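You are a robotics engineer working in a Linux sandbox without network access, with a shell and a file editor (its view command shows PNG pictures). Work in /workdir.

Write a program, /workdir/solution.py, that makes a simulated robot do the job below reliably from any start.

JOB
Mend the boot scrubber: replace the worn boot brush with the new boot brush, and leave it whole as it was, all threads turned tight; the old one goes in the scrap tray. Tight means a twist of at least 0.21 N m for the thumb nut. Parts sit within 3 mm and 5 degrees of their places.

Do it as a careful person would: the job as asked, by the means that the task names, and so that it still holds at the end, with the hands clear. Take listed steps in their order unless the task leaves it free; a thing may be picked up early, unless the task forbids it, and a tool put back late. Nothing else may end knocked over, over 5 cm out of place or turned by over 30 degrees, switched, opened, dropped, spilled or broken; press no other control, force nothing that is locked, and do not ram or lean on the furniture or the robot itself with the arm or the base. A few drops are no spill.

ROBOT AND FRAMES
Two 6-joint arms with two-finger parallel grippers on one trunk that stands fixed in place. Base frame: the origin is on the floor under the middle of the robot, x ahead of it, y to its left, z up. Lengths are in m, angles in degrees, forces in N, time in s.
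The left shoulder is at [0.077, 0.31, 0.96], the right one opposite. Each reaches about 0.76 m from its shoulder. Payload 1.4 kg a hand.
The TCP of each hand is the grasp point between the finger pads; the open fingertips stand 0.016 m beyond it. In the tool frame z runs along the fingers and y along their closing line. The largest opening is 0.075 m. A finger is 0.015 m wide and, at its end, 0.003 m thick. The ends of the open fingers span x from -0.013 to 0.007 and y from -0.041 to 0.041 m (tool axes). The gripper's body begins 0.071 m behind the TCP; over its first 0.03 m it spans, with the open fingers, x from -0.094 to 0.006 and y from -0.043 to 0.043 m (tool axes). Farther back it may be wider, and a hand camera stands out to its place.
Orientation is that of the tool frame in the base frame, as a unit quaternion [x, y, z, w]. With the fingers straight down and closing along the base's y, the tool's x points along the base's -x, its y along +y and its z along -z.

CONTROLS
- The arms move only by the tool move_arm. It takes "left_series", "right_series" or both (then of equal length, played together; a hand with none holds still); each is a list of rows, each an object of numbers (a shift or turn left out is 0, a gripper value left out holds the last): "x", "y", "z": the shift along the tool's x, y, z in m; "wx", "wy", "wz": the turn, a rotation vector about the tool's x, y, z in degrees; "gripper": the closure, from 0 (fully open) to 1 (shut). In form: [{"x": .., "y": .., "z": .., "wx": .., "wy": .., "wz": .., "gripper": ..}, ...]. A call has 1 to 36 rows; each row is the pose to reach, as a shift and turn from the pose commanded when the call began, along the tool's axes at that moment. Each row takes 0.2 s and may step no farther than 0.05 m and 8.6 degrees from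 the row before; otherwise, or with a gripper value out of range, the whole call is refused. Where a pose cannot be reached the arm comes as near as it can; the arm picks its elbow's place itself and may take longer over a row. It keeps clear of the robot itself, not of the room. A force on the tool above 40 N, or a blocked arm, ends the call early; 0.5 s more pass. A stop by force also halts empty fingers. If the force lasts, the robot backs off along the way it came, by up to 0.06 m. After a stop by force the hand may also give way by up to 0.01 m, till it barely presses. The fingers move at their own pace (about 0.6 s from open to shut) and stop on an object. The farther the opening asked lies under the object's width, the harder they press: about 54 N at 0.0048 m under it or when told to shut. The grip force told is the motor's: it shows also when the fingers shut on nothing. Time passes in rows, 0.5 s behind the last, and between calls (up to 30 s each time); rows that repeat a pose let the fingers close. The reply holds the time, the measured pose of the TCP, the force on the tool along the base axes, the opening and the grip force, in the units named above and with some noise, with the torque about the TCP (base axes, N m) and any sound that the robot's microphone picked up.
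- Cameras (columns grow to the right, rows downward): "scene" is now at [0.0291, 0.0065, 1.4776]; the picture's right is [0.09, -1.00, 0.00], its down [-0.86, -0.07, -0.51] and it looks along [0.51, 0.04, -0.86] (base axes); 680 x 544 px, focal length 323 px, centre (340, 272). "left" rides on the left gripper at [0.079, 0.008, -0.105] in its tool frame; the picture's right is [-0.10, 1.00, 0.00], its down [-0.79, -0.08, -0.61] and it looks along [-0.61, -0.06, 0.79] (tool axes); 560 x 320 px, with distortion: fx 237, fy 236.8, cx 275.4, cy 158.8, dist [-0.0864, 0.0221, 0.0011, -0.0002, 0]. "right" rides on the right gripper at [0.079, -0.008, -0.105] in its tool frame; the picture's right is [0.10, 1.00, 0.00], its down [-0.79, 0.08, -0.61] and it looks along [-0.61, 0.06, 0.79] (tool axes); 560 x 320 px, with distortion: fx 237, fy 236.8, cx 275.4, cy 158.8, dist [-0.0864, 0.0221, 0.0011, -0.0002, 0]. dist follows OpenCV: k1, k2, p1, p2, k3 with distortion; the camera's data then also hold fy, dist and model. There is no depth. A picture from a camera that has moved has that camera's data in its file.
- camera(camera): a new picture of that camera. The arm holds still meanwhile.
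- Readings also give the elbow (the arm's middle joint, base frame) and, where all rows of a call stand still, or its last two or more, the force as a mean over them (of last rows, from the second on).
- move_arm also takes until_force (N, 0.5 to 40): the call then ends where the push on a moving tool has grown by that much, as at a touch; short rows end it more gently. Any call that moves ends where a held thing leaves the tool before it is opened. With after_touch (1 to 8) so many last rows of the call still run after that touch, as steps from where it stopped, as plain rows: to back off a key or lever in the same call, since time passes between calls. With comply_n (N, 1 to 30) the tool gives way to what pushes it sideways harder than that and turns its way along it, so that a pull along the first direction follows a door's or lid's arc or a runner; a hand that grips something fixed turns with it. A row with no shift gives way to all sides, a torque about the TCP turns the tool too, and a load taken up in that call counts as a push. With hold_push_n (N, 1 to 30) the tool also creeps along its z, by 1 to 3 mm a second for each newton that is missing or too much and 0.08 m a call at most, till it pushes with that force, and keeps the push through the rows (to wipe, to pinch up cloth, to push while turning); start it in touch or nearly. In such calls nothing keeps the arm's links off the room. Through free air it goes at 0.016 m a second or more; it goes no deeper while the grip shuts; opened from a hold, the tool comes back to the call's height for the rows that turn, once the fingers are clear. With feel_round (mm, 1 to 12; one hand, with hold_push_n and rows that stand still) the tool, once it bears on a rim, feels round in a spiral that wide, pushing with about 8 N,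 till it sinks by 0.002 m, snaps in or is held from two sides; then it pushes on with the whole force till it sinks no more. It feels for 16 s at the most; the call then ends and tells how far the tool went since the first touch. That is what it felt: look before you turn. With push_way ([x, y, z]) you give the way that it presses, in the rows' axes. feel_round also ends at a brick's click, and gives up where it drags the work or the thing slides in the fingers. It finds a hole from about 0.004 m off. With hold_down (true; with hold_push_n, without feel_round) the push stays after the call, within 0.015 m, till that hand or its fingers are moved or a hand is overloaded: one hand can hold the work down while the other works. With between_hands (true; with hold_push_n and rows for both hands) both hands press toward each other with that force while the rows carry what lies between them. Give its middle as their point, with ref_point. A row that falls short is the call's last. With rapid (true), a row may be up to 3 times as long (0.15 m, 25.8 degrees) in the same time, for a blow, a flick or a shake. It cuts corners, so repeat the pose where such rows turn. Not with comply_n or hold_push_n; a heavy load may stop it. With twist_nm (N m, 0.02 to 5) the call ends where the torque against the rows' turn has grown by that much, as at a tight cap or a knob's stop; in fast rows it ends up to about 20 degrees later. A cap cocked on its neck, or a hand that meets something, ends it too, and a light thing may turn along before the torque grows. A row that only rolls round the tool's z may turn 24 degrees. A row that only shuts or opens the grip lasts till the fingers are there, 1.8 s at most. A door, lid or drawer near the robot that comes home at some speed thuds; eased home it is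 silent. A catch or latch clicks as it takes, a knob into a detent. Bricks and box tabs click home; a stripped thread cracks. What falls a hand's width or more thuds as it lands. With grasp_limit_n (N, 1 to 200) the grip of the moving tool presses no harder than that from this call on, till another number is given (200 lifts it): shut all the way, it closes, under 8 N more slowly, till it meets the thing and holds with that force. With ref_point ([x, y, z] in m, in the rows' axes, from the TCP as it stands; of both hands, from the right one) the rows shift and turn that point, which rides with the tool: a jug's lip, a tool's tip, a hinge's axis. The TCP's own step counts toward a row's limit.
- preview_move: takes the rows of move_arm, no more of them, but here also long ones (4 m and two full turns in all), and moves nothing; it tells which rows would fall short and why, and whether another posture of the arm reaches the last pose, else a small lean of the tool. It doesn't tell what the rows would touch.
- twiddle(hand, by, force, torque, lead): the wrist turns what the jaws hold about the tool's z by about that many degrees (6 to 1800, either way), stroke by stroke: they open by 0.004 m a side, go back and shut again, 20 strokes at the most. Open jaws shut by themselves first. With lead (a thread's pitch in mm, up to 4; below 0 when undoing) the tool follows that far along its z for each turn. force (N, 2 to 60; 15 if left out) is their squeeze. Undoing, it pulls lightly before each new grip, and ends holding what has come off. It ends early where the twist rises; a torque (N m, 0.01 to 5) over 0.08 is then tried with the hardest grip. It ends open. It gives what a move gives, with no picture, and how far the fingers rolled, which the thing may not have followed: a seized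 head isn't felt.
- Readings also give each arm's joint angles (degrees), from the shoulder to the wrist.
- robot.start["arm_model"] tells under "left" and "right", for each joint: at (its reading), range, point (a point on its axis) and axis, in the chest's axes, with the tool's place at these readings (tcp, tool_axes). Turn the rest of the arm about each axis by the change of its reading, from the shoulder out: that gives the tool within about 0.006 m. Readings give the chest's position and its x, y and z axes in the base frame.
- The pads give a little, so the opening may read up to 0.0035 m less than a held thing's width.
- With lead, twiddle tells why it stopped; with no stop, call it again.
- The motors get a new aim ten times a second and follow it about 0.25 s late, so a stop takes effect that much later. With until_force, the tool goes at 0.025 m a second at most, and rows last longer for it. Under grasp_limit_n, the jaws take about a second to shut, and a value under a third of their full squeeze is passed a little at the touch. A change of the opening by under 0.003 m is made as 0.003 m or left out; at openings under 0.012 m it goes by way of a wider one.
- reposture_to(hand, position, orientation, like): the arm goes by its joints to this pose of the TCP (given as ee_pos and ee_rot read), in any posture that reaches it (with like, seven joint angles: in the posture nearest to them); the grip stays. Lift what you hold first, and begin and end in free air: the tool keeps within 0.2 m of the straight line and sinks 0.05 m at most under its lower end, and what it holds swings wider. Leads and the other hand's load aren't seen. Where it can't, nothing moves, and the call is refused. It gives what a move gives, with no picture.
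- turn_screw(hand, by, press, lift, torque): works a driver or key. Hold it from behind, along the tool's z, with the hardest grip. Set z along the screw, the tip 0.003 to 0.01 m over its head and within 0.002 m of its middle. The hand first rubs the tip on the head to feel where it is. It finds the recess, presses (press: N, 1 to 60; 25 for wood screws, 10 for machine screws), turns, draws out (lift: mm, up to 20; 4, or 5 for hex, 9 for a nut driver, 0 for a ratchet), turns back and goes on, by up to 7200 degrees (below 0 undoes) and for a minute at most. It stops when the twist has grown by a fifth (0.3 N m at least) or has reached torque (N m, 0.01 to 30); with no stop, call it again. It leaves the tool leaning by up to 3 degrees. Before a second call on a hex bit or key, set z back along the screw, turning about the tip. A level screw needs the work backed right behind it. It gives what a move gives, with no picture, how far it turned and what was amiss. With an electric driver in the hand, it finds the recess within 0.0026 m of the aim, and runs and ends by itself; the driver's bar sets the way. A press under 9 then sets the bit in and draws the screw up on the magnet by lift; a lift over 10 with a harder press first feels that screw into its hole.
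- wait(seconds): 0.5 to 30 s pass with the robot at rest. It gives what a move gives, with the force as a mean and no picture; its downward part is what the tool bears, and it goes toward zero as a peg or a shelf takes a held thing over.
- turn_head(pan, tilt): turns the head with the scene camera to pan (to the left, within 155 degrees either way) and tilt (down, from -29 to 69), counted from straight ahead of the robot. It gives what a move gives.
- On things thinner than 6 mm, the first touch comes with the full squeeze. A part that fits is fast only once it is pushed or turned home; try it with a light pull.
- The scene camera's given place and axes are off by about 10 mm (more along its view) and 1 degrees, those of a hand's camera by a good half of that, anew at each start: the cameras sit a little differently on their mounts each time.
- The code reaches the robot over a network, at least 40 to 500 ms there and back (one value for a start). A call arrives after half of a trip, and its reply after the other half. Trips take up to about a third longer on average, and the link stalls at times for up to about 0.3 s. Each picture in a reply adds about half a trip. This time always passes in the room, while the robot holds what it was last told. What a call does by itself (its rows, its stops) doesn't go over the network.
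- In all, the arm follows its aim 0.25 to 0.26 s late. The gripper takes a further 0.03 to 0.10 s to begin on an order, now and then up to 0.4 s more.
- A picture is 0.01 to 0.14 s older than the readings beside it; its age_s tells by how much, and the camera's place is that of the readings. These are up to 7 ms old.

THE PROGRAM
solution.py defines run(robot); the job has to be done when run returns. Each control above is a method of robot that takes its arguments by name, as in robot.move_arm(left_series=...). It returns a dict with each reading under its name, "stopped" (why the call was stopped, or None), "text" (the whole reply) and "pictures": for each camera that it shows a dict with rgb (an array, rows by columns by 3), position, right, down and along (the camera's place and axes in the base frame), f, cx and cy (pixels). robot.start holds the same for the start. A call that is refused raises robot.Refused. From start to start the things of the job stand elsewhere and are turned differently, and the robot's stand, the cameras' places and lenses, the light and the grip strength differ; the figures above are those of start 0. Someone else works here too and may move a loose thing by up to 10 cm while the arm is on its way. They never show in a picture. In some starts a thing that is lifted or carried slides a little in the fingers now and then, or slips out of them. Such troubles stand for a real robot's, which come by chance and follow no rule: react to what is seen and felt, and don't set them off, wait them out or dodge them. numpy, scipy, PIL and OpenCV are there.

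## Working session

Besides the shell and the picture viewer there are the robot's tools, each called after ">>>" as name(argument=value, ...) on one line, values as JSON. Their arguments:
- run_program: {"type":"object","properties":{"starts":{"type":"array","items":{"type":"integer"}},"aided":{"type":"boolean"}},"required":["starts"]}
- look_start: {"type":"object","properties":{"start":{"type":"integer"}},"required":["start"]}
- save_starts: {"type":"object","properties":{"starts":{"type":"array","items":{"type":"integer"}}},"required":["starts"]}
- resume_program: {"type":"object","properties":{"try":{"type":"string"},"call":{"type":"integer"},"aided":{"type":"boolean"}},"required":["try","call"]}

Start 0 reads:
time_s: 0.0
left_ee_pos: [0.2692, 0.4514, 1.0111]
left_ee_rot: [-0.002, 1.0, 0.006, 0.0]
left_ft_force: [0.5, -0.3, 0.2]
left_ft_torque: [0.0, -0.01, 0.01]
left_gripper_width: 0.0749
left_grip_force: 0.0
left_joint angles: [-30.6, 5.0, 0.0, 92.3, 82.4, 90.6, -30.4]
left_elbow: [0.0971, 0.322, 1.223]
right_ee_pos: [0.2505, -0.1057, 1.0141]
right_ee_rot: [-0.002, 1.0, 0.005, -0.001]
right_ft_force: [0.0, -0.3, 0.5]
right_ft_torque: [0.01, -0.01, 0.04]
right_gripper_width: 0.0749
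right_grip_force: 0.1
right_joint angles: [39.4, 7.3, 0.0, 89.1, 83.3, 89.5, 39.2]
right_elbow: [0.101, -0.2661, 1.2221]
chest position: [0.0001, 0.0001, 0.96]
chest axes: [[1.0, 0.0, 0.0], [0.0, 1.0, 0.0], [0.0, 0.0, 1.0]]
head pan, tilt: [5.0, 59.1]
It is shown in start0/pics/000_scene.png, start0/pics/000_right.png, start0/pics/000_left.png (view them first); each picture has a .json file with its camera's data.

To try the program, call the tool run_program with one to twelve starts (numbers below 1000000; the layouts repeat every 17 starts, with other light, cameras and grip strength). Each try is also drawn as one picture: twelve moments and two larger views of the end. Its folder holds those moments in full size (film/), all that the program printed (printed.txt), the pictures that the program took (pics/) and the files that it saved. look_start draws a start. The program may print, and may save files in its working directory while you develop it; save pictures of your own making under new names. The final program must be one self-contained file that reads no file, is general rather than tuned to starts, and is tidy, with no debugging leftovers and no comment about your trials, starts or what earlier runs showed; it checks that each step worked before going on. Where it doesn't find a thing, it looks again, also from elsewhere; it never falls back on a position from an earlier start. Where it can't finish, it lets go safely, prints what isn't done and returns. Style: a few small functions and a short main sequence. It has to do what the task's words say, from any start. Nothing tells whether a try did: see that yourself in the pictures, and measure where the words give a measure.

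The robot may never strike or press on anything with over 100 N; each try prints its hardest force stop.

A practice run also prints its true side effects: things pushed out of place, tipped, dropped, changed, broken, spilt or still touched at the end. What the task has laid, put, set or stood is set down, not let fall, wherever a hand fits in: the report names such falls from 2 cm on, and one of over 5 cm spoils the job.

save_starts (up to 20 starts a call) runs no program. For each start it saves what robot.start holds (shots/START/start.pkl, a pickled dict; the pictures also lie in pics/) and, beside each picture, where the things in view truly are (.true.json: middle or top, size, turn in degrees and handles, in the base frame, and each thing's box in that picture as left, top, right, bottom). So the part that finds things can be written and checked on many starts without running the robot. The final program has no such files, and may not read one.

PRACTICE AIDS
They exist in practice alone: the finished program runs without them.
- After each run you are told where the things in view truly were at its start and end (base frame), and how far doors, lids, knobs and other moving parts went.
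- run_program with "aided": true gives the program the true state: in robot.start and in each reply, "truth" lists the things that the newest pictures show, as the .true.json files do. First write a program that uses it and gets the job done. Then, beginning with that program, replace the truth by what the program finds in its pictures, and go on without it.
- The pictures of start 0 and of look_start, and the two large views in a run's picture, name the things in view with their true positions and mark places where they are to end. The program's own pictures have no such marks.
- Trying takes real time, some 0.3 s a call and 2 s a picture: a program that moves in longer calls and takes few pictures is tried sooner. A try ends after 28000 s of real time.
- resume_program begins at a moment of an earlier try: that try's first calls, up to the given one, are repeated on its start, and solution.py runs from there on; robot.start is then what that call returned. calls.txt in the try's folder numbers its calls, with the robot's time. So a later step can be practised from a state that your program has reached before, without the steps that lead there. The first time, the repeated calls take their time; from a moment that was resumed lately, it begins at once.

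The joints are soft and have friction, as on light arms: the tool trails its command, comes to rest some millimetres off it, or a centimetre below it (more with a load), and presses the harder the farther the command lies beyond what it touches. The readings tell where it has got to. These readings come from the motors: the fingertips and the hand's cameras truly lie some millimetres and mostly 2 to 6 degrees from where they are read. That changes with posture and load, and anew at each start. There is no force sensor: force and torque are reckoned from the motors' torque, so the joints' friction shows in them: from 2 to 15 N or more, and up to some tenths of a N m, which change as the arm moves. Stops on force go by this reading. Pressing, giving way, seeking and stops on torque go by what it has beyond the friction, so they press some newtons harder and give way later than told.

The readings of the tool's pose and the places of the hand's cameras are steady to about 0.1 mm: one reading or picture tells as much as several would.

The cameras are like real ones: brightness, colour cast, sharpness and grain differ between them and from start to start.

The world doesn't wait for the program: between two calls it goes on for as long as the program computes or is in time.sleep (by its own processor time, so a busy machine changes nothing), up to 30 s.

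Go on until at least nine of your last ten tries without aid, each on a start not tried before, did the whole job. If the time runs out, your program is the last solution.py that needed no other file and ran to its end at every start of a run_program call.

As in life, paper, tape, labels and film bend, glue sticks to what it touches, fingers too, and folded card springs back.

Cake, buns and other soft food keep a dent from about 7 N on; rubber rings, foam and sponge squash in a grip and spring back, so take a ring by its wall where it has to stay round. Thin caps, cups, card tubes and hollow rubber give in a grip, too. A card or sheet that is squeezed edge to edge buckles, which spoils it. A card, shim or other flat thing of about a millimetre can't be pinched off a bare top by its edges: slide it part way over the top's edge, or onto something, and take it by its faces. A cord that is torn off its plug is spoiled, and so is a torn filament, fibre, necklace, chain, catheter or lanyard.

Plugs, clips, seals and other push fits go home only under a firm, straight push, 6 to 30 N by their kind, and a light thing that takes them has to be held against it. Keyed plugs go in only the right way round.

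```bash
cd /workdir; ls -laR . | head -50; cat start0/pics/*.json; nproc; free -g; python3 -V
```

```text
.:
total 16
drwxr-xr-x  4 agent agent 4096 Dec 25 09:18 .
drwxr-xr-x 22 root  root  4096 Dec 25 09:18 ..
drwxr-xr-x  2 agent agent 4096 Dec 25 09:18 pics
drwxr-xr-x  3 agent agent 4096 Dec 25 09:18 start0

./pics:
total 8
drwxr-xr-x 2 agent agent 4096 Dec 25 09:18 .
drwxr-xr-x 4 agent agent 4096 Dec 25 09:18 ..

./start0:
total 12
drwxr-xr-x 3 agent agent 4096 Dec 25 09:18 .
drwxr-xr-x 4 agent agent 4096 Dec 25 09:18 ..
drwxr-xr-x 2 agent agent 4096 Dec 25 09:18 pics

./start0/pics:
total 996
drwxr-xr-x 2 agent agent   4096 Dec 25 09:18 .
drwxr-xr-x 3 agent agent   4096 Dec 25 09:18 ..
-rw-r--r-- 1 agent agent    278 Jan  1  1970 000_left.json
-rw-r--r-- 1 agent agent 271400 Jan  1  1970 000_left.png
-rw-r--r-- 1 agent agent    277 Jan  1  1970 000_right.json
-rw-r--r-- 1 agent agent 238479 Jan  1  1970 000_right.png
-rw-r--r-- 1 agent agent    198 Jan  1  1970 000_scene.json
-rw-r--r-- 1 agent agent 480806 Jan  1  1970 000_scene.png
{"position": [0.1892, 0.4577, 1.1153], "right": [0.0954, 0.9953, 0.0111], "down": [0.7867, -0.0823, 0.6119], "along": [0.6099, -0.0498, -0.7909], "f": 237.0, "cx": 275.4, "cy": 158.8, "fy": 236.8, "dist": [-0.0864, 0.0221, 0.0011, -0.0002, 0], "model": "radial", "age_s": 0.043}{"position": [0.1716, -0.1147, 1.1185], "right": [-0.1001, 0.9949, 0.0098], "down": [0.7873, 0.0733, 0.6122], "along": [0.6084, 0.069, -0.7907], "f": 237.0, "cx": 275.4, "cy": 158.8, "fy": 236.8, "dist": [-0.0864, 0.0221, 0.0011, -0.0002, 0], "model": "radial", "age_s": 0.027}{"position": [0.0291, 0.0065, 1.4776], "right": [0.0869, -0.9962, 0.0], "down": [-0.8553, -0.0746, -0.5128], "along": [0.5109, 0.0445, -0.8585], "f": 322.8, "cx": 340.0, "cy": 272.0, "age_s":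 0.045}2
               total        used        free      shared  buff/cache   available
Mem:               3           0           3           0           0           3
Swap:              0           0           0
Python 3.13.15
```

View /workdir/start0/pics/000_scene.png

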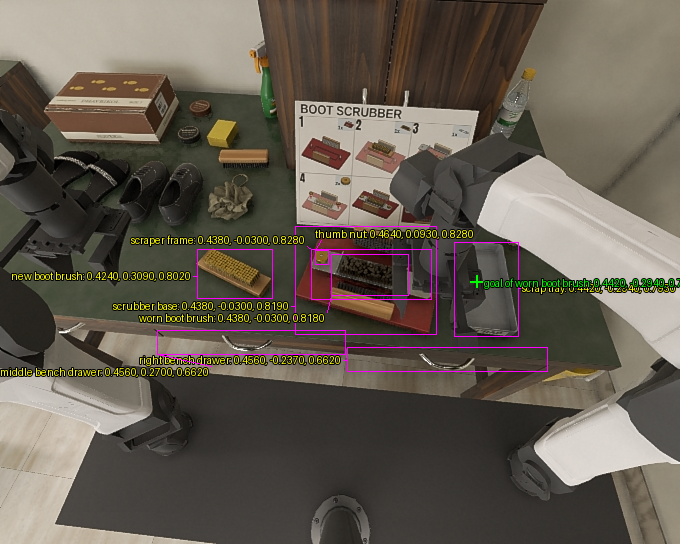

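View /workdir/start0/pics/000_right.png

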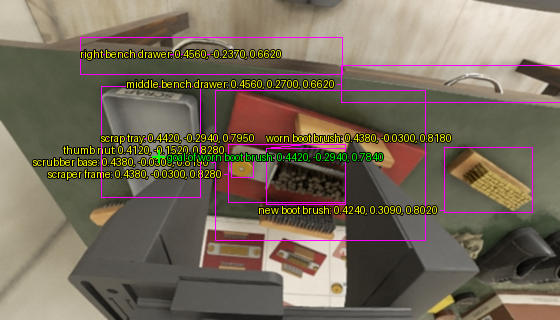

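View /workdir/start0/pics/000_left.png

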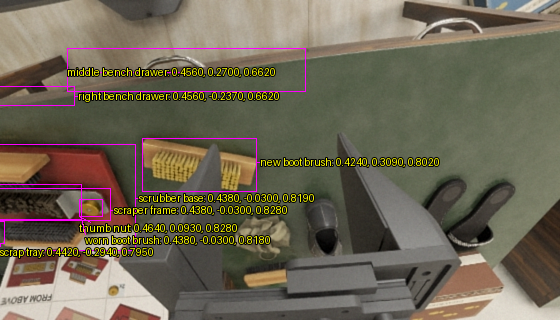

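>>> save_starts(starts=[0,1,2,3,4,5,6,7,8,9,10,11,12,13,14,15,16])

```text
shots/0: start.pkl, pics/000_scene.true.json, pics/000_right.true.json, pics/000_left.true.json
shots/1: start.pkl, pics/000_scene.true.json, pics/000_right.true.json, pics/000_left.true.json
shots/2: start.pkl, pics/000_scene.true.json, pics/000_right.true.json, pics/000_left.true.json
shots/3: start.pkl, pics/000_scene.true.json, pics/000_right.true.json, pics/000_left.true.json
shots/4: start.pkl, pics/000_scene.true.json, pics/000_right.true.json, pics/000_left.true.json
shots/5: start.pkl, pics/000_scene.true.json, pics/000_right.true.json, pics/000_left.true.json
shots/6: start.pkl, pics/000_scene.true.json, pics/000_right.true.json, pics/000_left.true.json
shots/7: start.pkl, pics/000_scene.true.json, pics/000_right.true.json, pics/000_left.true.json
shots/8: start.pkl, pics/000_scene.true.json, pics/000_right.true.json, pics/000_left.true.json
shots/9: start.pkl, pics/000_scene.true.json, pics/000_right.true.json, pics/000_left.true.json
shots/10: start.pkl, pics/000_scene.true.json, pics/000_right.true.json, pics/000_left.true.json
shots/11: start.pkl, pics/000_scene.true.json, pics/000_right.true.json, pics/000_left.true.json
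shots/12: start.pkl, pics/000_scene.true.json, pics/000_right.true.json, pics/000_left.true.json
shots/13: start.pkl, pics/000_scene.true.json, pics/000_right.true.json, pics/000_left.true.json
shots/14: start.pkl, pics/000_scene.true.json, pics/000_right.true.json, pics/000_left.true.json
shots/15: start.pkl, pics/000_scene.true.json, pics/000_right.true.json, pics/000_left.true.json
shots/16: start.pkl, pics/000_scene.true.json, pics/000_right.true.json, pics/000_left.true.json
```

```bash
cd /workdir; ls -R shots/0; cat shots/0/pics/000_scene.true.json; echo; python3 -c "
import pickle
d=pickle.load(open('shots/0/start.pkl','rb'))
for k,v in d.items():
    if k=='pictures':
        for c,p in v.items():
            print(c,{a:(b if a!='rgb' else b.shape) for a,b in p.items()})
    else: print(k,':',v)
"; pip list 2>/dev/null
```

```text
shots/0:
pics
start.pkl

shots/0/pics:
000_left.json
000_left.png
000_left.true.json
000_right.json
000_right.png
000_right.true.json
000_scene.json
000_scene.png
000_scene.true.json
{"time_s": 0.0, "things": [{"name": "scrubber base", "centre": [0.438, -0.03, 0.819], "size": [0.32, 0.2, 0.078], "yaw": -102.0, "tilt": 0, "foot_top_z": [0.78, 0.858], "box": [295, 226, 436, 334]}, {"name": "new boot brush", "centre": [0.424, 0.309, 0.802], "size": [0.19, 0.052, 0.044], "yaw": -112.0, "tilt": 0, "foot_top_z": [0.78, 0.824], "box": [197, 249, 272, 298]}, {"name": "scraper frame", "centre": [0.438, -0.03, 0.828], "size": [0.29, 0.06, 0.022], "yaw": -102.0, "tilt": 0, "foot_top_z": [0.817, 0.839], "box": [311, 249, 431, 299]}, {"name": "thumb nut", "centre": [0.464, 0.093, 0.828], "size": [0.03, 0.03, 0.017], "yaw": -102.0, "tilt": 0, "foot_top_z": [0.82, 0.837], "box": [315, 250, 328, 264]}, {"name": "thumb nut", "centre": [0.412, -0.152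, 0.828], "size": [0.03, 0.03, 0.017], "yaw": -102.0, "tilt": 0, "foot_top_z": [0.82, 0.837]}, {"name": "worn boot brush", "centre": [0.438, -0.03, 0.818], "size": [0.19, 0.052, 0.039], "yaw": -102.0, "tilt": 0, "foot_top_z": [0.799, 0.838], "box": [331, 254, 408, 295]}, {"name": "scrap", "top": [0.442, -0.294, 0.784], "size": [0.124, 0.234], "yaw": -91.0}, {"name": "scrap tray", "centre": [0.442, -0.294, 0.795], "size": [0.13, 0.24, 0.03], "yaw": -91.0, "tilt": 0, "foot_top_z": [0.78, 0.81], "box": [454, 242, 518, 336]}, {"name": "right bench drawer", "centre": [0.456, -0.237, 0.662], "handles": [[0.269, -0.237, 0.677]], "moves": "slides", "axis": [-1.0, 0.0, 0.0], "now": 0.0, "shut_open": [0.0, 0.33], "box": [347, 347, 547, 371]}, {"name": "middle bench drawer", "centre": [0.456, 0.27, 0.662], "handles": [[0.269, 0.27, 0.677]], "moves": "slides", "axis": [-1.0, 0.0, 0.0], "now": 0.0, "shut_open": [0.0, 0.33], "box": [157, 330, 345, 354]}]}
stopped : None
text : time_s: 0.0
left_ee_pos: [0.2692, 0.4514, 1.0111]
left_ee_rot: [-0.002, 1.0, 0.006, 0.0]
left_ft_force: [0.5, -0.3, 0.2]
left_ft_torque: [0.0, -0.01, 0.01]
left_gripper_width: 0.0749
left_grip_force: 0.0
left_joint angles: [-30.6, 5.0, 0.0, 92.3, 82.4, 90.6, -30.4]
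left_elbow: [0.0971, 0.322, 1.223]
right_ee_pos: [0.2505, -0.1057, 1.0141]
right_ee_rot: [-0.002, 1.0, 0.005, -0.001]
right_ft_force: [0.0, -0.3, 0.5]
right_ft_torque: [0.01, -0.01, 0.04]
right_gripper_width: 0.0749
right_grip_force: 0.1
right_joint angles: [39.4, 7.3, 0.0, 89.1, 83.3, 89.5, 39.2]
right_elbow: [0.101, -0.2661, 1.2221]
chest position: [0.0001, 0.0001, 0.96]
chest axes: [[1.0, 0.0, 0.0], [0.0, 1.0, 0.0], [0.0, 0.0, 1.0]]
head pan, tilt: [5.0, 59.1]
time_s : 0.0
left_ee_pos : [0.2692, 0.4514, 1.0111]
left_ee_rot : [-0.002, 1.0, 0.006, 0.0]
left_ft_force : [0.5, -0.3, 0.2]
left_ft_torque : [0.0, -0.01, 0.01]
left_gripper_width : 0.0749
left_grip_force : 0.0
left_joint angles : [-30.6, 5.0, 0.0, 92.3, 82.4, 90.6, -30.4]
left_elbow : [0.0971, 0.322, 1.223]
right_ee_pos : [0.2505, -0.1057, 1.0141]
right_ee_rot : [-0.002, 1.0, 0.005, -0.001]
right_ft_force : [0.0, -0.3, 0.5]
right_ft_torque : [0.01, -0.01, 0.04]
right_gripper_width : 0.0749
right_grip_force : 0.1
right_joint angles : [39.4, 7.3, 0.0, 89.1, 83.3, 89.5, 39.2]
right_elbow : [0.101, -0.2661, 1.2221]
chest position : [0.0001, 0.0001, 0.96]
chest axes : [[1.0, 0.0, 0.0], [0.0, 1.0, 0.0], [0.0, 0.0, 1.0]]
head pan, tilt : [5.0, 59.1]
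scene {'position': array([0.0291, 0.0065, 1.4776]), 'right': array([ 0.0869, -0.9962,  0.    ]), 'down': array([-0.8553, -0.0746, -0.5128]), 'along': array([ 0.5109,  0.0445, -0.8585]), 'f': 322.8, 'cx': 340.0, 'cy': 272.0, 'age_s': 0.045, 'rgb': (544, 680, 3)}
right {'position': array([ 0.1716, -0.1147,  1.1185]), 'right': array([-0.1001,  0.9949,  0.0098]), 'down': array([0.7873, 0.0733, 0.6122]), 'along': array([ 0.6084,  0.069 , -0.7907]), 'f': 237.0, 'cx': 275.4, 'cy': 158.8, 'fy': 236.8, 'dist': array([-0.0864,  0.0221,  0.0011, -0.0002,  0.    ]), 'model': 'radial', 'age_s': 0.027, 'rgb': (320, 560, 3)}
left {'position': array([0.1892, 0.4577, 1.1153]), 'right': array([0.0954, 0.9953, 0.0111]), 'down': array([ 0.7867, -0.0823,  0.6119]), 'along': array([ 0.6099, -0.0498, -0.7909]), 'f': 237.0, 'cx': 275.4, 'cy': 158.8, 'fy': 236.8, 'dist': array([-0.0864,  0.0221,  0.0011, -0.0002,  0.    ]), 'model': 'radial', 'age_s': 0.043, 'rgb': (320, 560, 3)}
arm_model : {'left': {'at': [-30.57, 5.03, 0.0, 92.27, 82.37, 90.6, -30.41], 'range': [[-148.0, 173.0], [-88.0, 118.0], [0.0, 0.0], [2.0, 175.0], [-88.0, 88.0], [2.0, 178.0], [-118.0, 118.0]], 'point': [[0.06, 0.3, -0.0409], [0.0772, 0.3101, 0.0], [0.0772, 0.3101, 0.0], [0.0971, 0.3219, 0.263], [0.3129, 0.4494, 0.2914], [0.3473, 0.4697, 0.2176], [0.3133, 0.45, 0.1821]], 'axis': [[0.0, 0.0, -1.0], [-0.5086, 0.861, 0.0], [0.0, 0.0, 0.0], [-0.5086, 0.861, 0.0], [-0.5086, 0.861, 0.0], [0.861, 0.5086, 0.0059], [0.0003, -0.012, 0.9999]], 'slides': [False, False, False, False, False, False, False], 'tcp': [0.2693, 0.4515, 0.0511], 'tool_axes': [[-1.0, -0.0029, 0.0002], [-0.0028, 0.9999, 0.012], [-0.0003, 0.012, -0.9999]]}, 'right': {'at': [39.36, 7.26, 0.0, 89.12, 83.31, 89.46, 39.16], 'range': [[-148.0, 173.0], [-88.0, 118.0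], [0.0, 0.0], [2.0, 175.0], [-88.0, 88.0], [2.0, 178.0], [-118.0, 118.0]], 'point': [[0.06, -0.3, -0.0409], [0.0754, -0.2873, 0.0], [0.0754, -0.2873, 0.0], [0.1012, -0.2661, 0.2619], [0.2946, -0.1075, 0.2943], [0.3255, -0.0822, 0.2205], [0.2949, -0.1069, 0.185]], 'axis': [[0.0, 0.0, 1.0], [-0.6342, 0.7731, 0.0], [0.0, 0.0, 0.0], [-0.6342, 0.7731, 0.0], [-0.6342, 0.7731, 0.0], [-0.7731, -0.6342, -0.0056], [-0.0017, 0.0108, -0.9999]], 'slides': [False, False, False, False, False, False, False], 'tcp': [0.2507, -0.1056, 0.0541], 'tool_axes': [[-1.0, -0.0037, 0.0016], [-0.0037, 0.9999, 0.0108], [-0.0017, 0.0108, -0.9999]]}}
```

```bash
cd /workdir; python3 -c "
import json,pickle
for s in range(17):
    d=pickle.load(open(f'shots/{s}/start.pkl','rb'))
    print('==',s,d['left_ee_pos'],d['right_ee_pos'],d['head pan, tilt'],d['chest position'],d['scene' if 'scene' in d else 'pictures']['scene']['position'])
    seen={}
    for c in ['scene','left','right']:
        for t in json.load(open(f'shots/{s}/pics/000_{c}.true.json'))['things']:
            seen[(t['name'],tuple(t.get('centre',t.get('top'))))]=t
    for k,t in seen.items():
        if 'drawer' in k[0] or k[0]=='scrap': continue
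        print('  ',k[0],k[1],t.get('size'),t.get('yaw'),t.get('foot_top_z'))
"; python3 -c "
import numpy,scipy,cv2,PIL; print(numpy.__version__,scipy.__version__,cv2.__version__,PIL.__version__)"; python3 -c "import matplotlib"; python3 -c "import mujoco"; which gcc g++
```

```text
== 0 [0.2692, 0.4514, 1.0111] [0.2505, -0.1057, 1.0141] [5.0, 59.1] [0.0001, 0.0001, 0.96] [0.0291 0.0065 1.4776]
   scrubber base (0.438, -0.03, 0.819) [0.32, 0.2, 0.078] -102.0 [0.78, 0.858]
   new boot brush (0.424, 0.309, 0.802) [0.19, 0.052, 0.044] -112.0 [0.78, 0.824]
   scraper frame (0.438, -0.03, 0.828) [0.29, 0.06, 0.022] -102.0 [0.817, 0.839]
   thumb nut (0.464, 0.093, 0.828) [0.03, 0.03, 0.017] -102.0 [0.82, 0.837]
   thumb nut (0.412, -0.152, 0.828) [0.03, 0.03, 0.017] -102.0 [0.82, 0.837]
   worn boot brush (0.438, -0.03, 0.818) [0.19, 0.052, 0.039] -102.0 [0.799, 0.838]
   scrap tray (0.442, -0.294, 0.795) [0.13, 0.24, 0.03] -91.0 [0.78, 0.81]
== 1 [0.3147, 0.2396, 1.0136] [0.3967, -0.3009, 0.8849] [13.2, 62.8] [0.0, -0.0002, 0.96] [0.0224 0.016  1.4729]
   scrubber base (0.304, 0.086, 0.819) [0.32, 0.2, 0.078] -95.0 [0.78, 0.858]
   new boot brush (0.388, 0.396, 0.802) [0.19, 0.052, 0.044] 9.0 [0.78, 0.824]
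   scraper frame (0.304, 0.086, 0.828) [0.29, 0.06, 0.022] -95.0 [0.817, 0.839]
   thumb nut (0.314, 0.211, 0.828) [0.03, 0.03, 0.017] -95.0 [0.82, 0.837]
   thumb nut (0.293, -0.039, 0.828) [0.03, 0.03, 0.017] -95.0 [0.82, 0.837]
   worn boot brush (0.304, 0.086, 0.818) [0.19, 0.052, 0.039] -95.0 [0.799, 0.838]
   sole brush (0.5, -0.33, 0.797) [0.095, 0.036, 0.034] -70.0 [0.78, 0.814]
   scrap tray (0.353, -0.177, 0.795) [0.13, 0.24, 0.03] -87.0 [0.78, 0.81]
   steel water bowl (0.68, -0.355, 0.813) [0.17, 0.166, 0.066] -90.0 [0.78, 0.846]
   scrubber leaflet (0.599, 0.058, 0.913) [0.42, 0.193, 0.265] -90.0 [0.78, 1.045]
   olive duster (0.556, 0.484, 0.793) None None None
   left small cupboard door (0.724, 0.209, 1.002) None None None
   right small cupboard door (0.724, -0.069, 1.002) None None None
== 2 [0.3207, 0.2291, 1.0138] [0.3972, -0.2992, 0.8839] [22.5, 59.8] [0.0, -0.0001, 0.9601] [0.0228 0.0284 1.4766]
   scrubber base (0.399, 0.114, 0.819) [0.32, 0.2, 0.078] -91.0 [0.78, 0.858]
   new boot brush (0.426, 0.403, 0.802) [0.19, 0.052, 0.044] 35.0 [0.78, 0.824]
   scraper frame (0.399, 0.114, 0.828) [0.29, 0.06, 0.022] -91.0 [0.817, 0.839]
   thumb nut (0.402, 0.239, 0.828) [0.03, 0.03, 0.017] -91.0 [0.82, 0.837]
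   thumb nut (0.396, -0.011, 0.828) [0.03, 0.03, 0.017] -91.0 [0.82, 0.837]
   worn boot brush (0.399, 0.114, 0.818) [0.19, 0.052, 0.039] -91.0 [0.799, 0.838]
   scrap tray (0.37, -0.197, 0.795) [0.13, 0.24, 0.03] -84.0 [0.78, 0.81]
   sole brush (0.55, -0.33, 0.797) [0.095, 0.036, 0.034] -70.0 [0.78, 0.814]
   steel water bowl (0.73, -0.355, 0.813) [0.17, 0.166, 0.066] -90.0 [0.78, 0.846]
   scrubber leaflet (0.645, 0.079, 0.913) [0.42, 0.193, 0.265] -88.0 [0.78, 1.045]
   olive duster (0.606, 0.484, 0.793) None None None
== 3 [0.2584, 0.4653, 1.0113] [0.2608, -0.0787, 1.0143] [-5.7, 58.6] [-0.0, -0.0, 0.9602] [ 0.0297 -0.0076  1.4783]
   scrubber base (0.452, 0.017, 0.819) [0.32, 0.2, 0.078] -87.0 [0.78, 0.858]
   new boot brush (0.511, 0.273, 0.802) [0.19, 0.052, 0.044] 10.0 [0.78, 0.824]
   scraper frame (0.452, 0.017, 0.828) [0.29, 0.06, 0.022] -87.0 [0.817, 0.839]
   thumb nut (0.444, 0.142, 0.828) [0.03, 0.03, 0.017] -87.0 [0.82, 0.837]
   thumb nut (0.459, -0.108, 0.828) [0.03, 0.03, 0.017] -87.0 [0.82, 0.837]
   worn boot brush (0.452, 0.017, 0.818) [0.19, 0.052, 0.039] -87.0 [0.799, 0.838]
   scrap tray (0.432, -0.292, 0.795) [0.13, 0.24, 0.03] -89.0 [0.78, 0.81]
   scrubber leaflet (0.69, -0.092, 0.913) [0.42, 0.193, 0.265] -87.0 [0.78, 1.045]
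== 4 [0.3003, 0.1432, 1.0138] [0.2564, -0.0956, 1.0135] [-0.7, 55.5] [-0.0, -0.0, 0.96] [ 3.4100e-02 -1.0000e-03  1.4825e+00]
   scrubber base (0.506, 0.064, 0.819) [0.32, 0.2, 0.078] -100.0 [0.78, 0.858]
   new boot brush (0.563, 0.328, 0.802) [0.19, 0.052, 0.044] -22.0 [0.78, 0.824]
   scraper frame (0.506, 0.064, 0.828) [0.29, 0.06, 0.022] -100.0 [0.817, 0.839]
   thumb nut (0.527, 0.187, 0.828) [0.03, 0.03, 0.017] -100.0 [0.82, 0.837]
   thumb nut (0.486, -0.06, 0.828) [0.03, 0.03, 0.017] -100.0 [0.82, 0.837]
   worn boot brush (0.506, 0.064, 0.818) [0.19, 0.052, 0.039] -100.0 [0.799, 0.838]
   scrap tray (0.474, -0.292, 0.795) [0.13, 0.24, 0.03] -92.0 [0.78, 0.81]
== 5 [0.3023, 0.2517, 1.0131] [0.2683, -0.0476, 1.0141] [16.0, 59.5] [-0.0, 0.0001, 0.96] [0.026  0.0206 1.4771]
   scrubber base (0.428, 0.099, 0.819) [0.32, 0.2, 0.078] -100.0 [0.78, 0.858]
   new boot brush (0.454, 0.406, 0.802) [0.19, 0.052, 0.044] 123.0 [0.78, 0.824]
   scraper frame (0.428, 0.099, 0.828) [0.29, 0.06, 0.022] -100.0 [0.817, 0.839]
   thumb nut (0.449, 0.222, 0.828) [0.03, 0.03, 0.017] -100.0 [0.82, 0.837]
   thumb nut (0.407, -0.024, 0.828) [0.03, 0.03, 0.017] -100.0 [0.82, 0.837]
   worn boot brush (0.428, 0.099, 0.818) [0.19, 0.052, 0.039] -100.0 [0.799, 0.838]
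   scrap tray (0.457, -0.183, 0.795) [0.13, 0.24, 0.03] -89.0 [0.78, 0.81]
   scrubber leaflet (0.684, 0.122, 0.913) [0.42, 0.193, 0.265] -92.0 [0.78, 1.045]
== 6 [0.2522, 0.1076, 1.0133] [0.2613, -0.0828, 1.0137] [4.0, 60.7] [0.0, -0.0, 0.9601] [0.027  0.0051 1.4756]
   scrubber base (0.396, 0.043, 0.819) [0.32, 0.2, 0.078] -97.0 [0.78, 0.858]
   new boot brush (0.345, 0.279, 0.802) [0.19, 0.052, 0.044] -168.0 [0.78, 0.824]
   scraper frame (0.396, 0.043, 0.828) [0.29, 0.06, 0.022] -97.0 [0.817, 0.839]
   thumb nut (0.411, 0.167, 0.828) [0.03, 0.03, 0.017] -97.0 [0.82, 0.837]
   thumb nut (0.381, -0.081, 0.828) [0.03, 0.03, 0.017] -97.0 [0.82, 0.837]
   worn boot brush (0.396, 0.043, 0.818) [0.19, 0.052, 0.039] -97.0 [0.799, 0.838]
   scrap tray (0.387, -0.246, 0.795) [0.13, 0.24, 0.03] -89.0 [0.78, 0.81]
   scrubber leaflet (0.649, -0.012, 0.913) [0.42, 0.193, 0.265] -89.0 [0.78, 1.045]
== 7 [0.3216, 0.2314, 1.0137] [0.2639, -0.067, 1.0139] [4.1, 58.5] [0.0, 0.0, 0.9599] [0.0301 0.0054 1.4785]
   scrubber base (0.452, 0.057, 0.819) [0.32, 0.2, 0.078] -84.0 [0.78, 0.858]
   new boot brush (0.506, 0.345, 0.802) [0.19, 0.052, 0.044] 76.0 [0.78, 0.824]
   scraper frame (0.452, 0.057, 0.828) [0.29, 0.06, 0.022] -84.0 [0.817, 0.839]
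   thumb nut (0.438, 0.181, 0.828) [0.03, 0.03, 0.017] -84.0 [0.82, 0.837]
   thumb nut (0.465, -0.068, 0.828) [0.03, 0.03, 0.017] -84.0 [0.82, 0.837]
   worn boot brush (0.452, 0.057, 0.818) [0.19, 0.052, 0.039] -84.0 [0.799, 0.838]
   scrap tray (0.415, -0.213, 0.795) [0.13, 0.24, 0.03] -88.0 [0.78, 0.81]
   scrubber leaflet (0.685, -0.027, 0.913) [0.42, 0.193, 0.265] -90.0 [0.78, 1.045]
== 8 [0.2817, 0.1787, 1.0134] [0.2584, -0.091, 1.0138] [9.4, 56.8] [-0.0001, 0.0001, 0.9601] [0.0314 0.0128 1.4807]
   scrubber base (0.513, 0.036, 0.819) [0.32, 0.2, 0.078] -96.0 [0.78, 0.858]
   new boot brush (0.467, 0.331, 0.802) [0.19, 0.052, 0.044] -40.0 [0.78, 0.824]
   scraper frame (0.513, 0.036, 0.828) [0.29, 0.06, 0.022] -96.0 [0.817, 0.839]
   thumb nut (0.527, 0.16, 0.828) [0.03, 0.03, 0.017] -96.0 [0.82, 0.837]
   thumb nut (0.5, -0.088, 0.828) [0.03, 0.03, 0.017] -96.0 [0.82, 0.837]
   worn boot brush (0.513, 0.036, 0.818) [0.19, 0.052, 0.039] -96.0 [0.799, 0.838]
   scrap tray (0.475, -0.252, 0.795) [0.13, 0.24, 0.03] -88.0 [0.78, 0.81]
== 9 [0.273, 0.4483, 1.011] [0.2883, -0.1663, 1.014] [6.5, 57.1] [0.0001, -0.0001, 0.9602] [0.0315 0.0088 1.4803]
   scrubber base (0.423, -0.039, 0.819) [0.32, 0.2, 0.078] -99.0 [0.78, 0.858]
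   new boot brush (0.487, 0.305, 0.802) [0.19, 0.052, 0.044] 71.0 [0.78, 0.824]
   scraper frame (0.423, -0.039, 0.828) [0.29, 0.06, 0.022] -99.0 [0.817, 0.839]
   thumb nut (0.443, 0.084, 0.828) [0.03, 0.03, 0.017] -99.0 [0.82, 0.837]
   thumb nut (0.403, -0.163, 0.828) [0.03, 0.03, 0.017] -99.0 [0.82, 0.837]
   worn boot brush (0.423, -0.039, 0.818) [0.19, 0.052, 0.039] -99.0 [0.799, 0.838]
   scrap tray (0.44, -0.295, 0.795) [0.13, 0.24, 0.03] -90.0 [0.78, 0.81]
   scrubber leaflet (0.678, -0.03, 0.913) [0.42, 0.193, 0.265] -91.0 [0.78, 1.045]
   olive duster (0.656, 0.384, 0.793) None None None
== 10 [0.3115, 0.2419, 1.0136] [0.2706, -0.0292, 1.0132] [5.8, 62.4] [0.0, 0.0, 0.9601] [0.0245 0.0071 1.4735]
   scrubber base (0.368, 0.094, 0.819) [0.32, 0.2, 0.078] -93.0 [0.78, 0.858]
   new boot brush (0.36, 0.354, 0.802) [0.19, 0.052, 0.044] 12.0 [0.78, 0.824]
   scraper frame (0.368, 0.094, 0.828) [0.29, 0.06, 0.022] -93.0 [0.817, 0.839]
   thumb nut (0.375, 0.218, 0.828) [0.03, 0.03, 0.017] -93.0 [0.82, 0.837]
   thumb nut (0.361, -0.031, 0.828) [0.03, 0.03, 0.017] -93.0 [0.82, 0.837]
   worn boot brush (0.368, 0.094, 0.818) [0.19, 0.052, 0.039] -93.0 [0.799, 0.838]
   scrap tray (0.365, -0.188, 0.795) [0.13, 0.24, 0.03] -93.0 [0.78, 0.81]
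   scrubber leaflet (0.634, 0.021, 0.913) [0.42, 0.193, 0.265] -92.0 [0.78, 1.045]
   olive duster (0.606, 0.434, 0.793) None None None
== 11 [0.2584, 0.0912, 1.0137] [0.2524, -0.102, 1.014] [-0.8, 59.1] [0.0001, -0.0, 0.96] [ 2.9300e-02 -1.0000e-03  1.4776e+00]
   scrubber base (0.43, -0.014, 0.819) [0.32, 0.2, 0.078] -86.0 [0.78, 0.858]
   new boot brush (0.472, 0.306, 0.802) [0.19, 0.052, 0.044] 108.0 [0.78, 0.824]
   scraper frame (0.43, -0.014, 0.828) [0.29, 0.06, 0.022] -86.0 [0.817, 0.839]
   thumb nut (0.422, 0.111, 0.828) [0.03, 0.03, 0.017] -86.0 [0.82, 0.837]
   thumb nut (0.438, -0.138, 0.828) [0.03, 0.03, 0.017] -86.0 [0.82, 0.837]
   worn boot brush (0.43, -0.014, 0.818) [0.19, 0.052, 0.039] -86.0 [0.799, 0.838]
   scrap tray (0.424, -0.345, 0.795) [0.13, 0.24, 0.03] -97.0 [0.78, 0.81]
== 12 [0.3053, 0.1407, 1.014] [0.26, -0.0857, 1.0138] [1.8, 58.7] [-0.0001, -0.0001, 0.9598] [0.03   0.0024 1.4782]
   scrubber base (0.438, 0.026, 0.819) [0.32, 0.2, 0.078] -99.0 [0.78, 0.858]
   new boot brush (0.456, 0.346, 0.802) [0.19, 0.052, 0.044] 14.0 [0.78, 0.824]
   scraper frame (0.438, 0.026, 0.828) [0.29, 0.06, 0.022] -99.0 [0.817, 0.839]
   thumb nut (0.458, 0.149, 0.828) [0.03, 0.03, 0.017] -99.0 [0.82, 0.837]
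   thumb nut (0.417, -0.097, 0.828) [0.03, 0.03, 0.017] -99.0 [0.82, 0.837]
   worn boot brush (0.438, 0.026, 0.818) [0.19, 0.052, 0.039] -99.0 [0.799, 0.838]
   scrap tray (0.425, -0.279, 0.795) [0.13, 0.24, 0.03] -92.0 [0.78, 0.81]
   scrubber leaflet (0.692, -0.004, 0.913) [0.42, 0.193, 0.265] -91.0 [0.78, 1.045]
== 13 [0.2558, 0.4684, 1.0103] [0.3036, -0.1365, 1.0142] [-0.4, 56.4] [0.0001, 0.0001, 0.96] [ 3.3000e-02 -6.0000e-04  1.4814e+00]
   scrubber base (0.511, 0.021, 0.819) [0.32, 0.2, 0.078] -82.0 [0.78, 0.858]
   new boot brush (0.498, 0.281, 0.802) [0.19, 0.052, 0.044] -161.0 [0.78, 0.824]
   scraper frame (0.511, 0.021, 0.828) [0.29, 0.06, 0.022] -82.0 [0.817, 0.839]
   thumb nut (0.493, 0.145, 0.828) [0.03, 0.03, 0.017] -82.0 [0.82, 0.837]
   thumb nut (0.529, -0.103, 0.828) [0.03, 0.03, 0.017] -82.0 [0.82, 0.837]
   worn boot brush (0.511, 0.021, 0.818) [0.19, 0.052, 0.039] -82.0 [0.799, 0.838]
   scrap tray (0.462, -0.251, 0.795) [0.13, 0.24, 0.03] -90.0 [0.78, 0.81]
== 14 [0.2579, 0.091, 1.0142] [0.2877, -0.1715, 1.0135] [-9.5, 64.3] [0.0, 0.0001, 0.9601] [ 0.0211 -0.0113  1.4712]
   scrubber base (0.333, -0.05, 0.819) [0.32, 0.2, 0.078] -77.0 [0.78, 0.858]
   new boot brush (0.357, 0.219, 0.802) [0.19, 0.052, 0.044] -3.0 [0.78, 0.824]
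   scraper frame (0.333, -0.05, 0.828) [0.29, 0.06, 0.022] -77.0 [0.817, 0.839]
   thumb nut (0.306, 0.072, 0.828) [0.03, 0.03, 0.017] -77.0 [0.82, 0.837]
   thumb nut (0.361, -0.172, 0.828) [0.03, 0.03, 0.017] -77.0 [0.82, 0.837]
   worn boot brush (0.333, -0.05, 0.818) [0.19, 0.052, 0.039] -77.0 [0.799, 0.838]
   scrap tray (0.363, -0.329, 0.795) [0.13, 0.24, 0.03] -92.0 [0.78, 0.81]
   scrubber leaflet (0.598, -0.085, 0.913) [0.42, 0.193, 0.265] -89.0 [0.78, 1.045]
   sole brush (0.5, -0.48, 0.797) [0.095, 0.036, 0.034] -70.0 [0.78, 0.814]
   right small cupboard door (0.724, -0.219, 1.002) None None None
   olive duster (0.556, 0.334, 0.793) None None None
== 15 [0.2791, 0.1815, 1.0136] [0.2694, -0.0397, 1.0145] [5.4, 53.9] [-0.0, 0.0002, 0.9601] [0.0358 0.0076 1.4848]
   scrubber base (0.532, 0.142, 0.819) [0.32, 0.2, 0.078] -104.0 [0.78, 0.858]
   new boot brush (0.519, 0.381, 0.802) [0.19, 0.052, 0.044] 168.0 [0.78, 0.824]
   scraper frame (0.532, 0.142, 0.828) [0.29, 0.06, 0.022] -104.0 [0.817, 0.839]
   thumb nut (0.563, 0.263, 0.828) [0.03, 0.03, 0.017] -104.0 [0.82, 0.837]
   thumb nut (0.502, 0.021, 0.828) [0.03, 0.03, 0.017] -104.0 [0.82, 0.837]
   worn boot brush (0.532, 0.142, 0.818) [0.19, 0.052, 0.039] -104.0 [0.799, 0.838]
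   scrap tray (0.526, -0.2, 0.795) [0.13, 0.24, 0.03] -91.0 [0.78, 0.81]
== 16 [0.2912, 0.4158, 1.011] [0.2821, -0.1767, 1.0134] [-12.7, 67.0] [0.0002, -0.0, 0.9601] [ 0.0165 -0.014   1.468 ]
   scrubber base (0.39, -0.082, 0.819) [0.32, 0.2, 0.078] -104.0 [0.78, 0.858]
   new boot brush (0.395, 0.171, 0.802) [0.19, 0.052, 0.044] -162.0 [0.78, 0.824]
   scraper frame (0.39, -0.082, 0.828) [0.29, 0.06, 0.022] -104.0 [0.817, 0.839]
   thumb nut (0.42, 0.039, 0.828) [0.03, 0.03, 0.017] -104.0 [0.82, 0.837]
   thumb nut (0.361, -0.203, 0.828) [0.03, 0.03, 0.017] -104.0 [0.82, 0.837]
   worn boot brush (0.39, -0.082, 0.818) [0.19, 0.052, 0.039] -104.0 [0.799, 0.838]
   scrap tray (0.368, -0.345, 0.795) [0.13, 0.24, 0.03] -90.0 [0.78, 0.81]
   olive duster (0.606, 0.334, 0.793) None None None
   school shoe (0.621, 0.475, 0.815) [0.225, 0.083, 0.07] 4.0 [0.78, 0.85]
   scrubber leaflet (0.651, -0.063, 0.913) [0.42, 0.193, 0.265] -90.0 [0.78, 1.045]
   school shoe (0.619, 0.585, 0.815) [0.225, 0.083, 0.07] 4.0 [0.78, 0.85]
2.3.5 1.16.1 4.12.0 12.3.0Traceback (most recent call last):
  File "<string>", line 1, in <module>
    import matplotlib
ModuleNotFoundError: No module named 'matplotlib'
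which: no gcc in (/usr/local/sbin:/usr/local/bin:/usr/sbin:/usr/bin:/sbin:/bin)
which: no g++ in (/usr/local/sbin:/usr/local/bin:/usr/sbin:/usr/bin:/sbin:/bin)
```

```bash
cd /workdir; mkdir -p tmp; python3 -c "
import pickle,numpy as np,cv2
ims=[pickle.load(open(f'shots/{s}/start.pkl','rb'))['pictures']['scene']['rgb'] for s in range(17)]
def grid(L,n):
    while len(L)%n: L.append(np.zeros_like(L[0]))
    return np.vstack([np.hstack(L[i:i+n]) for i in range(0,len(L),n)])
cv2.imwrite('tmp/g1.png',grid(ims[:6],3)[:,:,::-1])
cv2.imwrite('tmp/g2.png',grid(ims[6:12],3)[:,:,::-1])
cv2.imwrite('tmp/g3.png',grid(ims[12:],3)[:,:,::-1])
cv2.imwrite('tmp/z.png',cv2.resize(ims[0][90:350,270:530],None,fx=4,fy=4,interpolation=cv2.INTER_CUBIC)[:,:,::-1])
"
```

```text
(no output)
```

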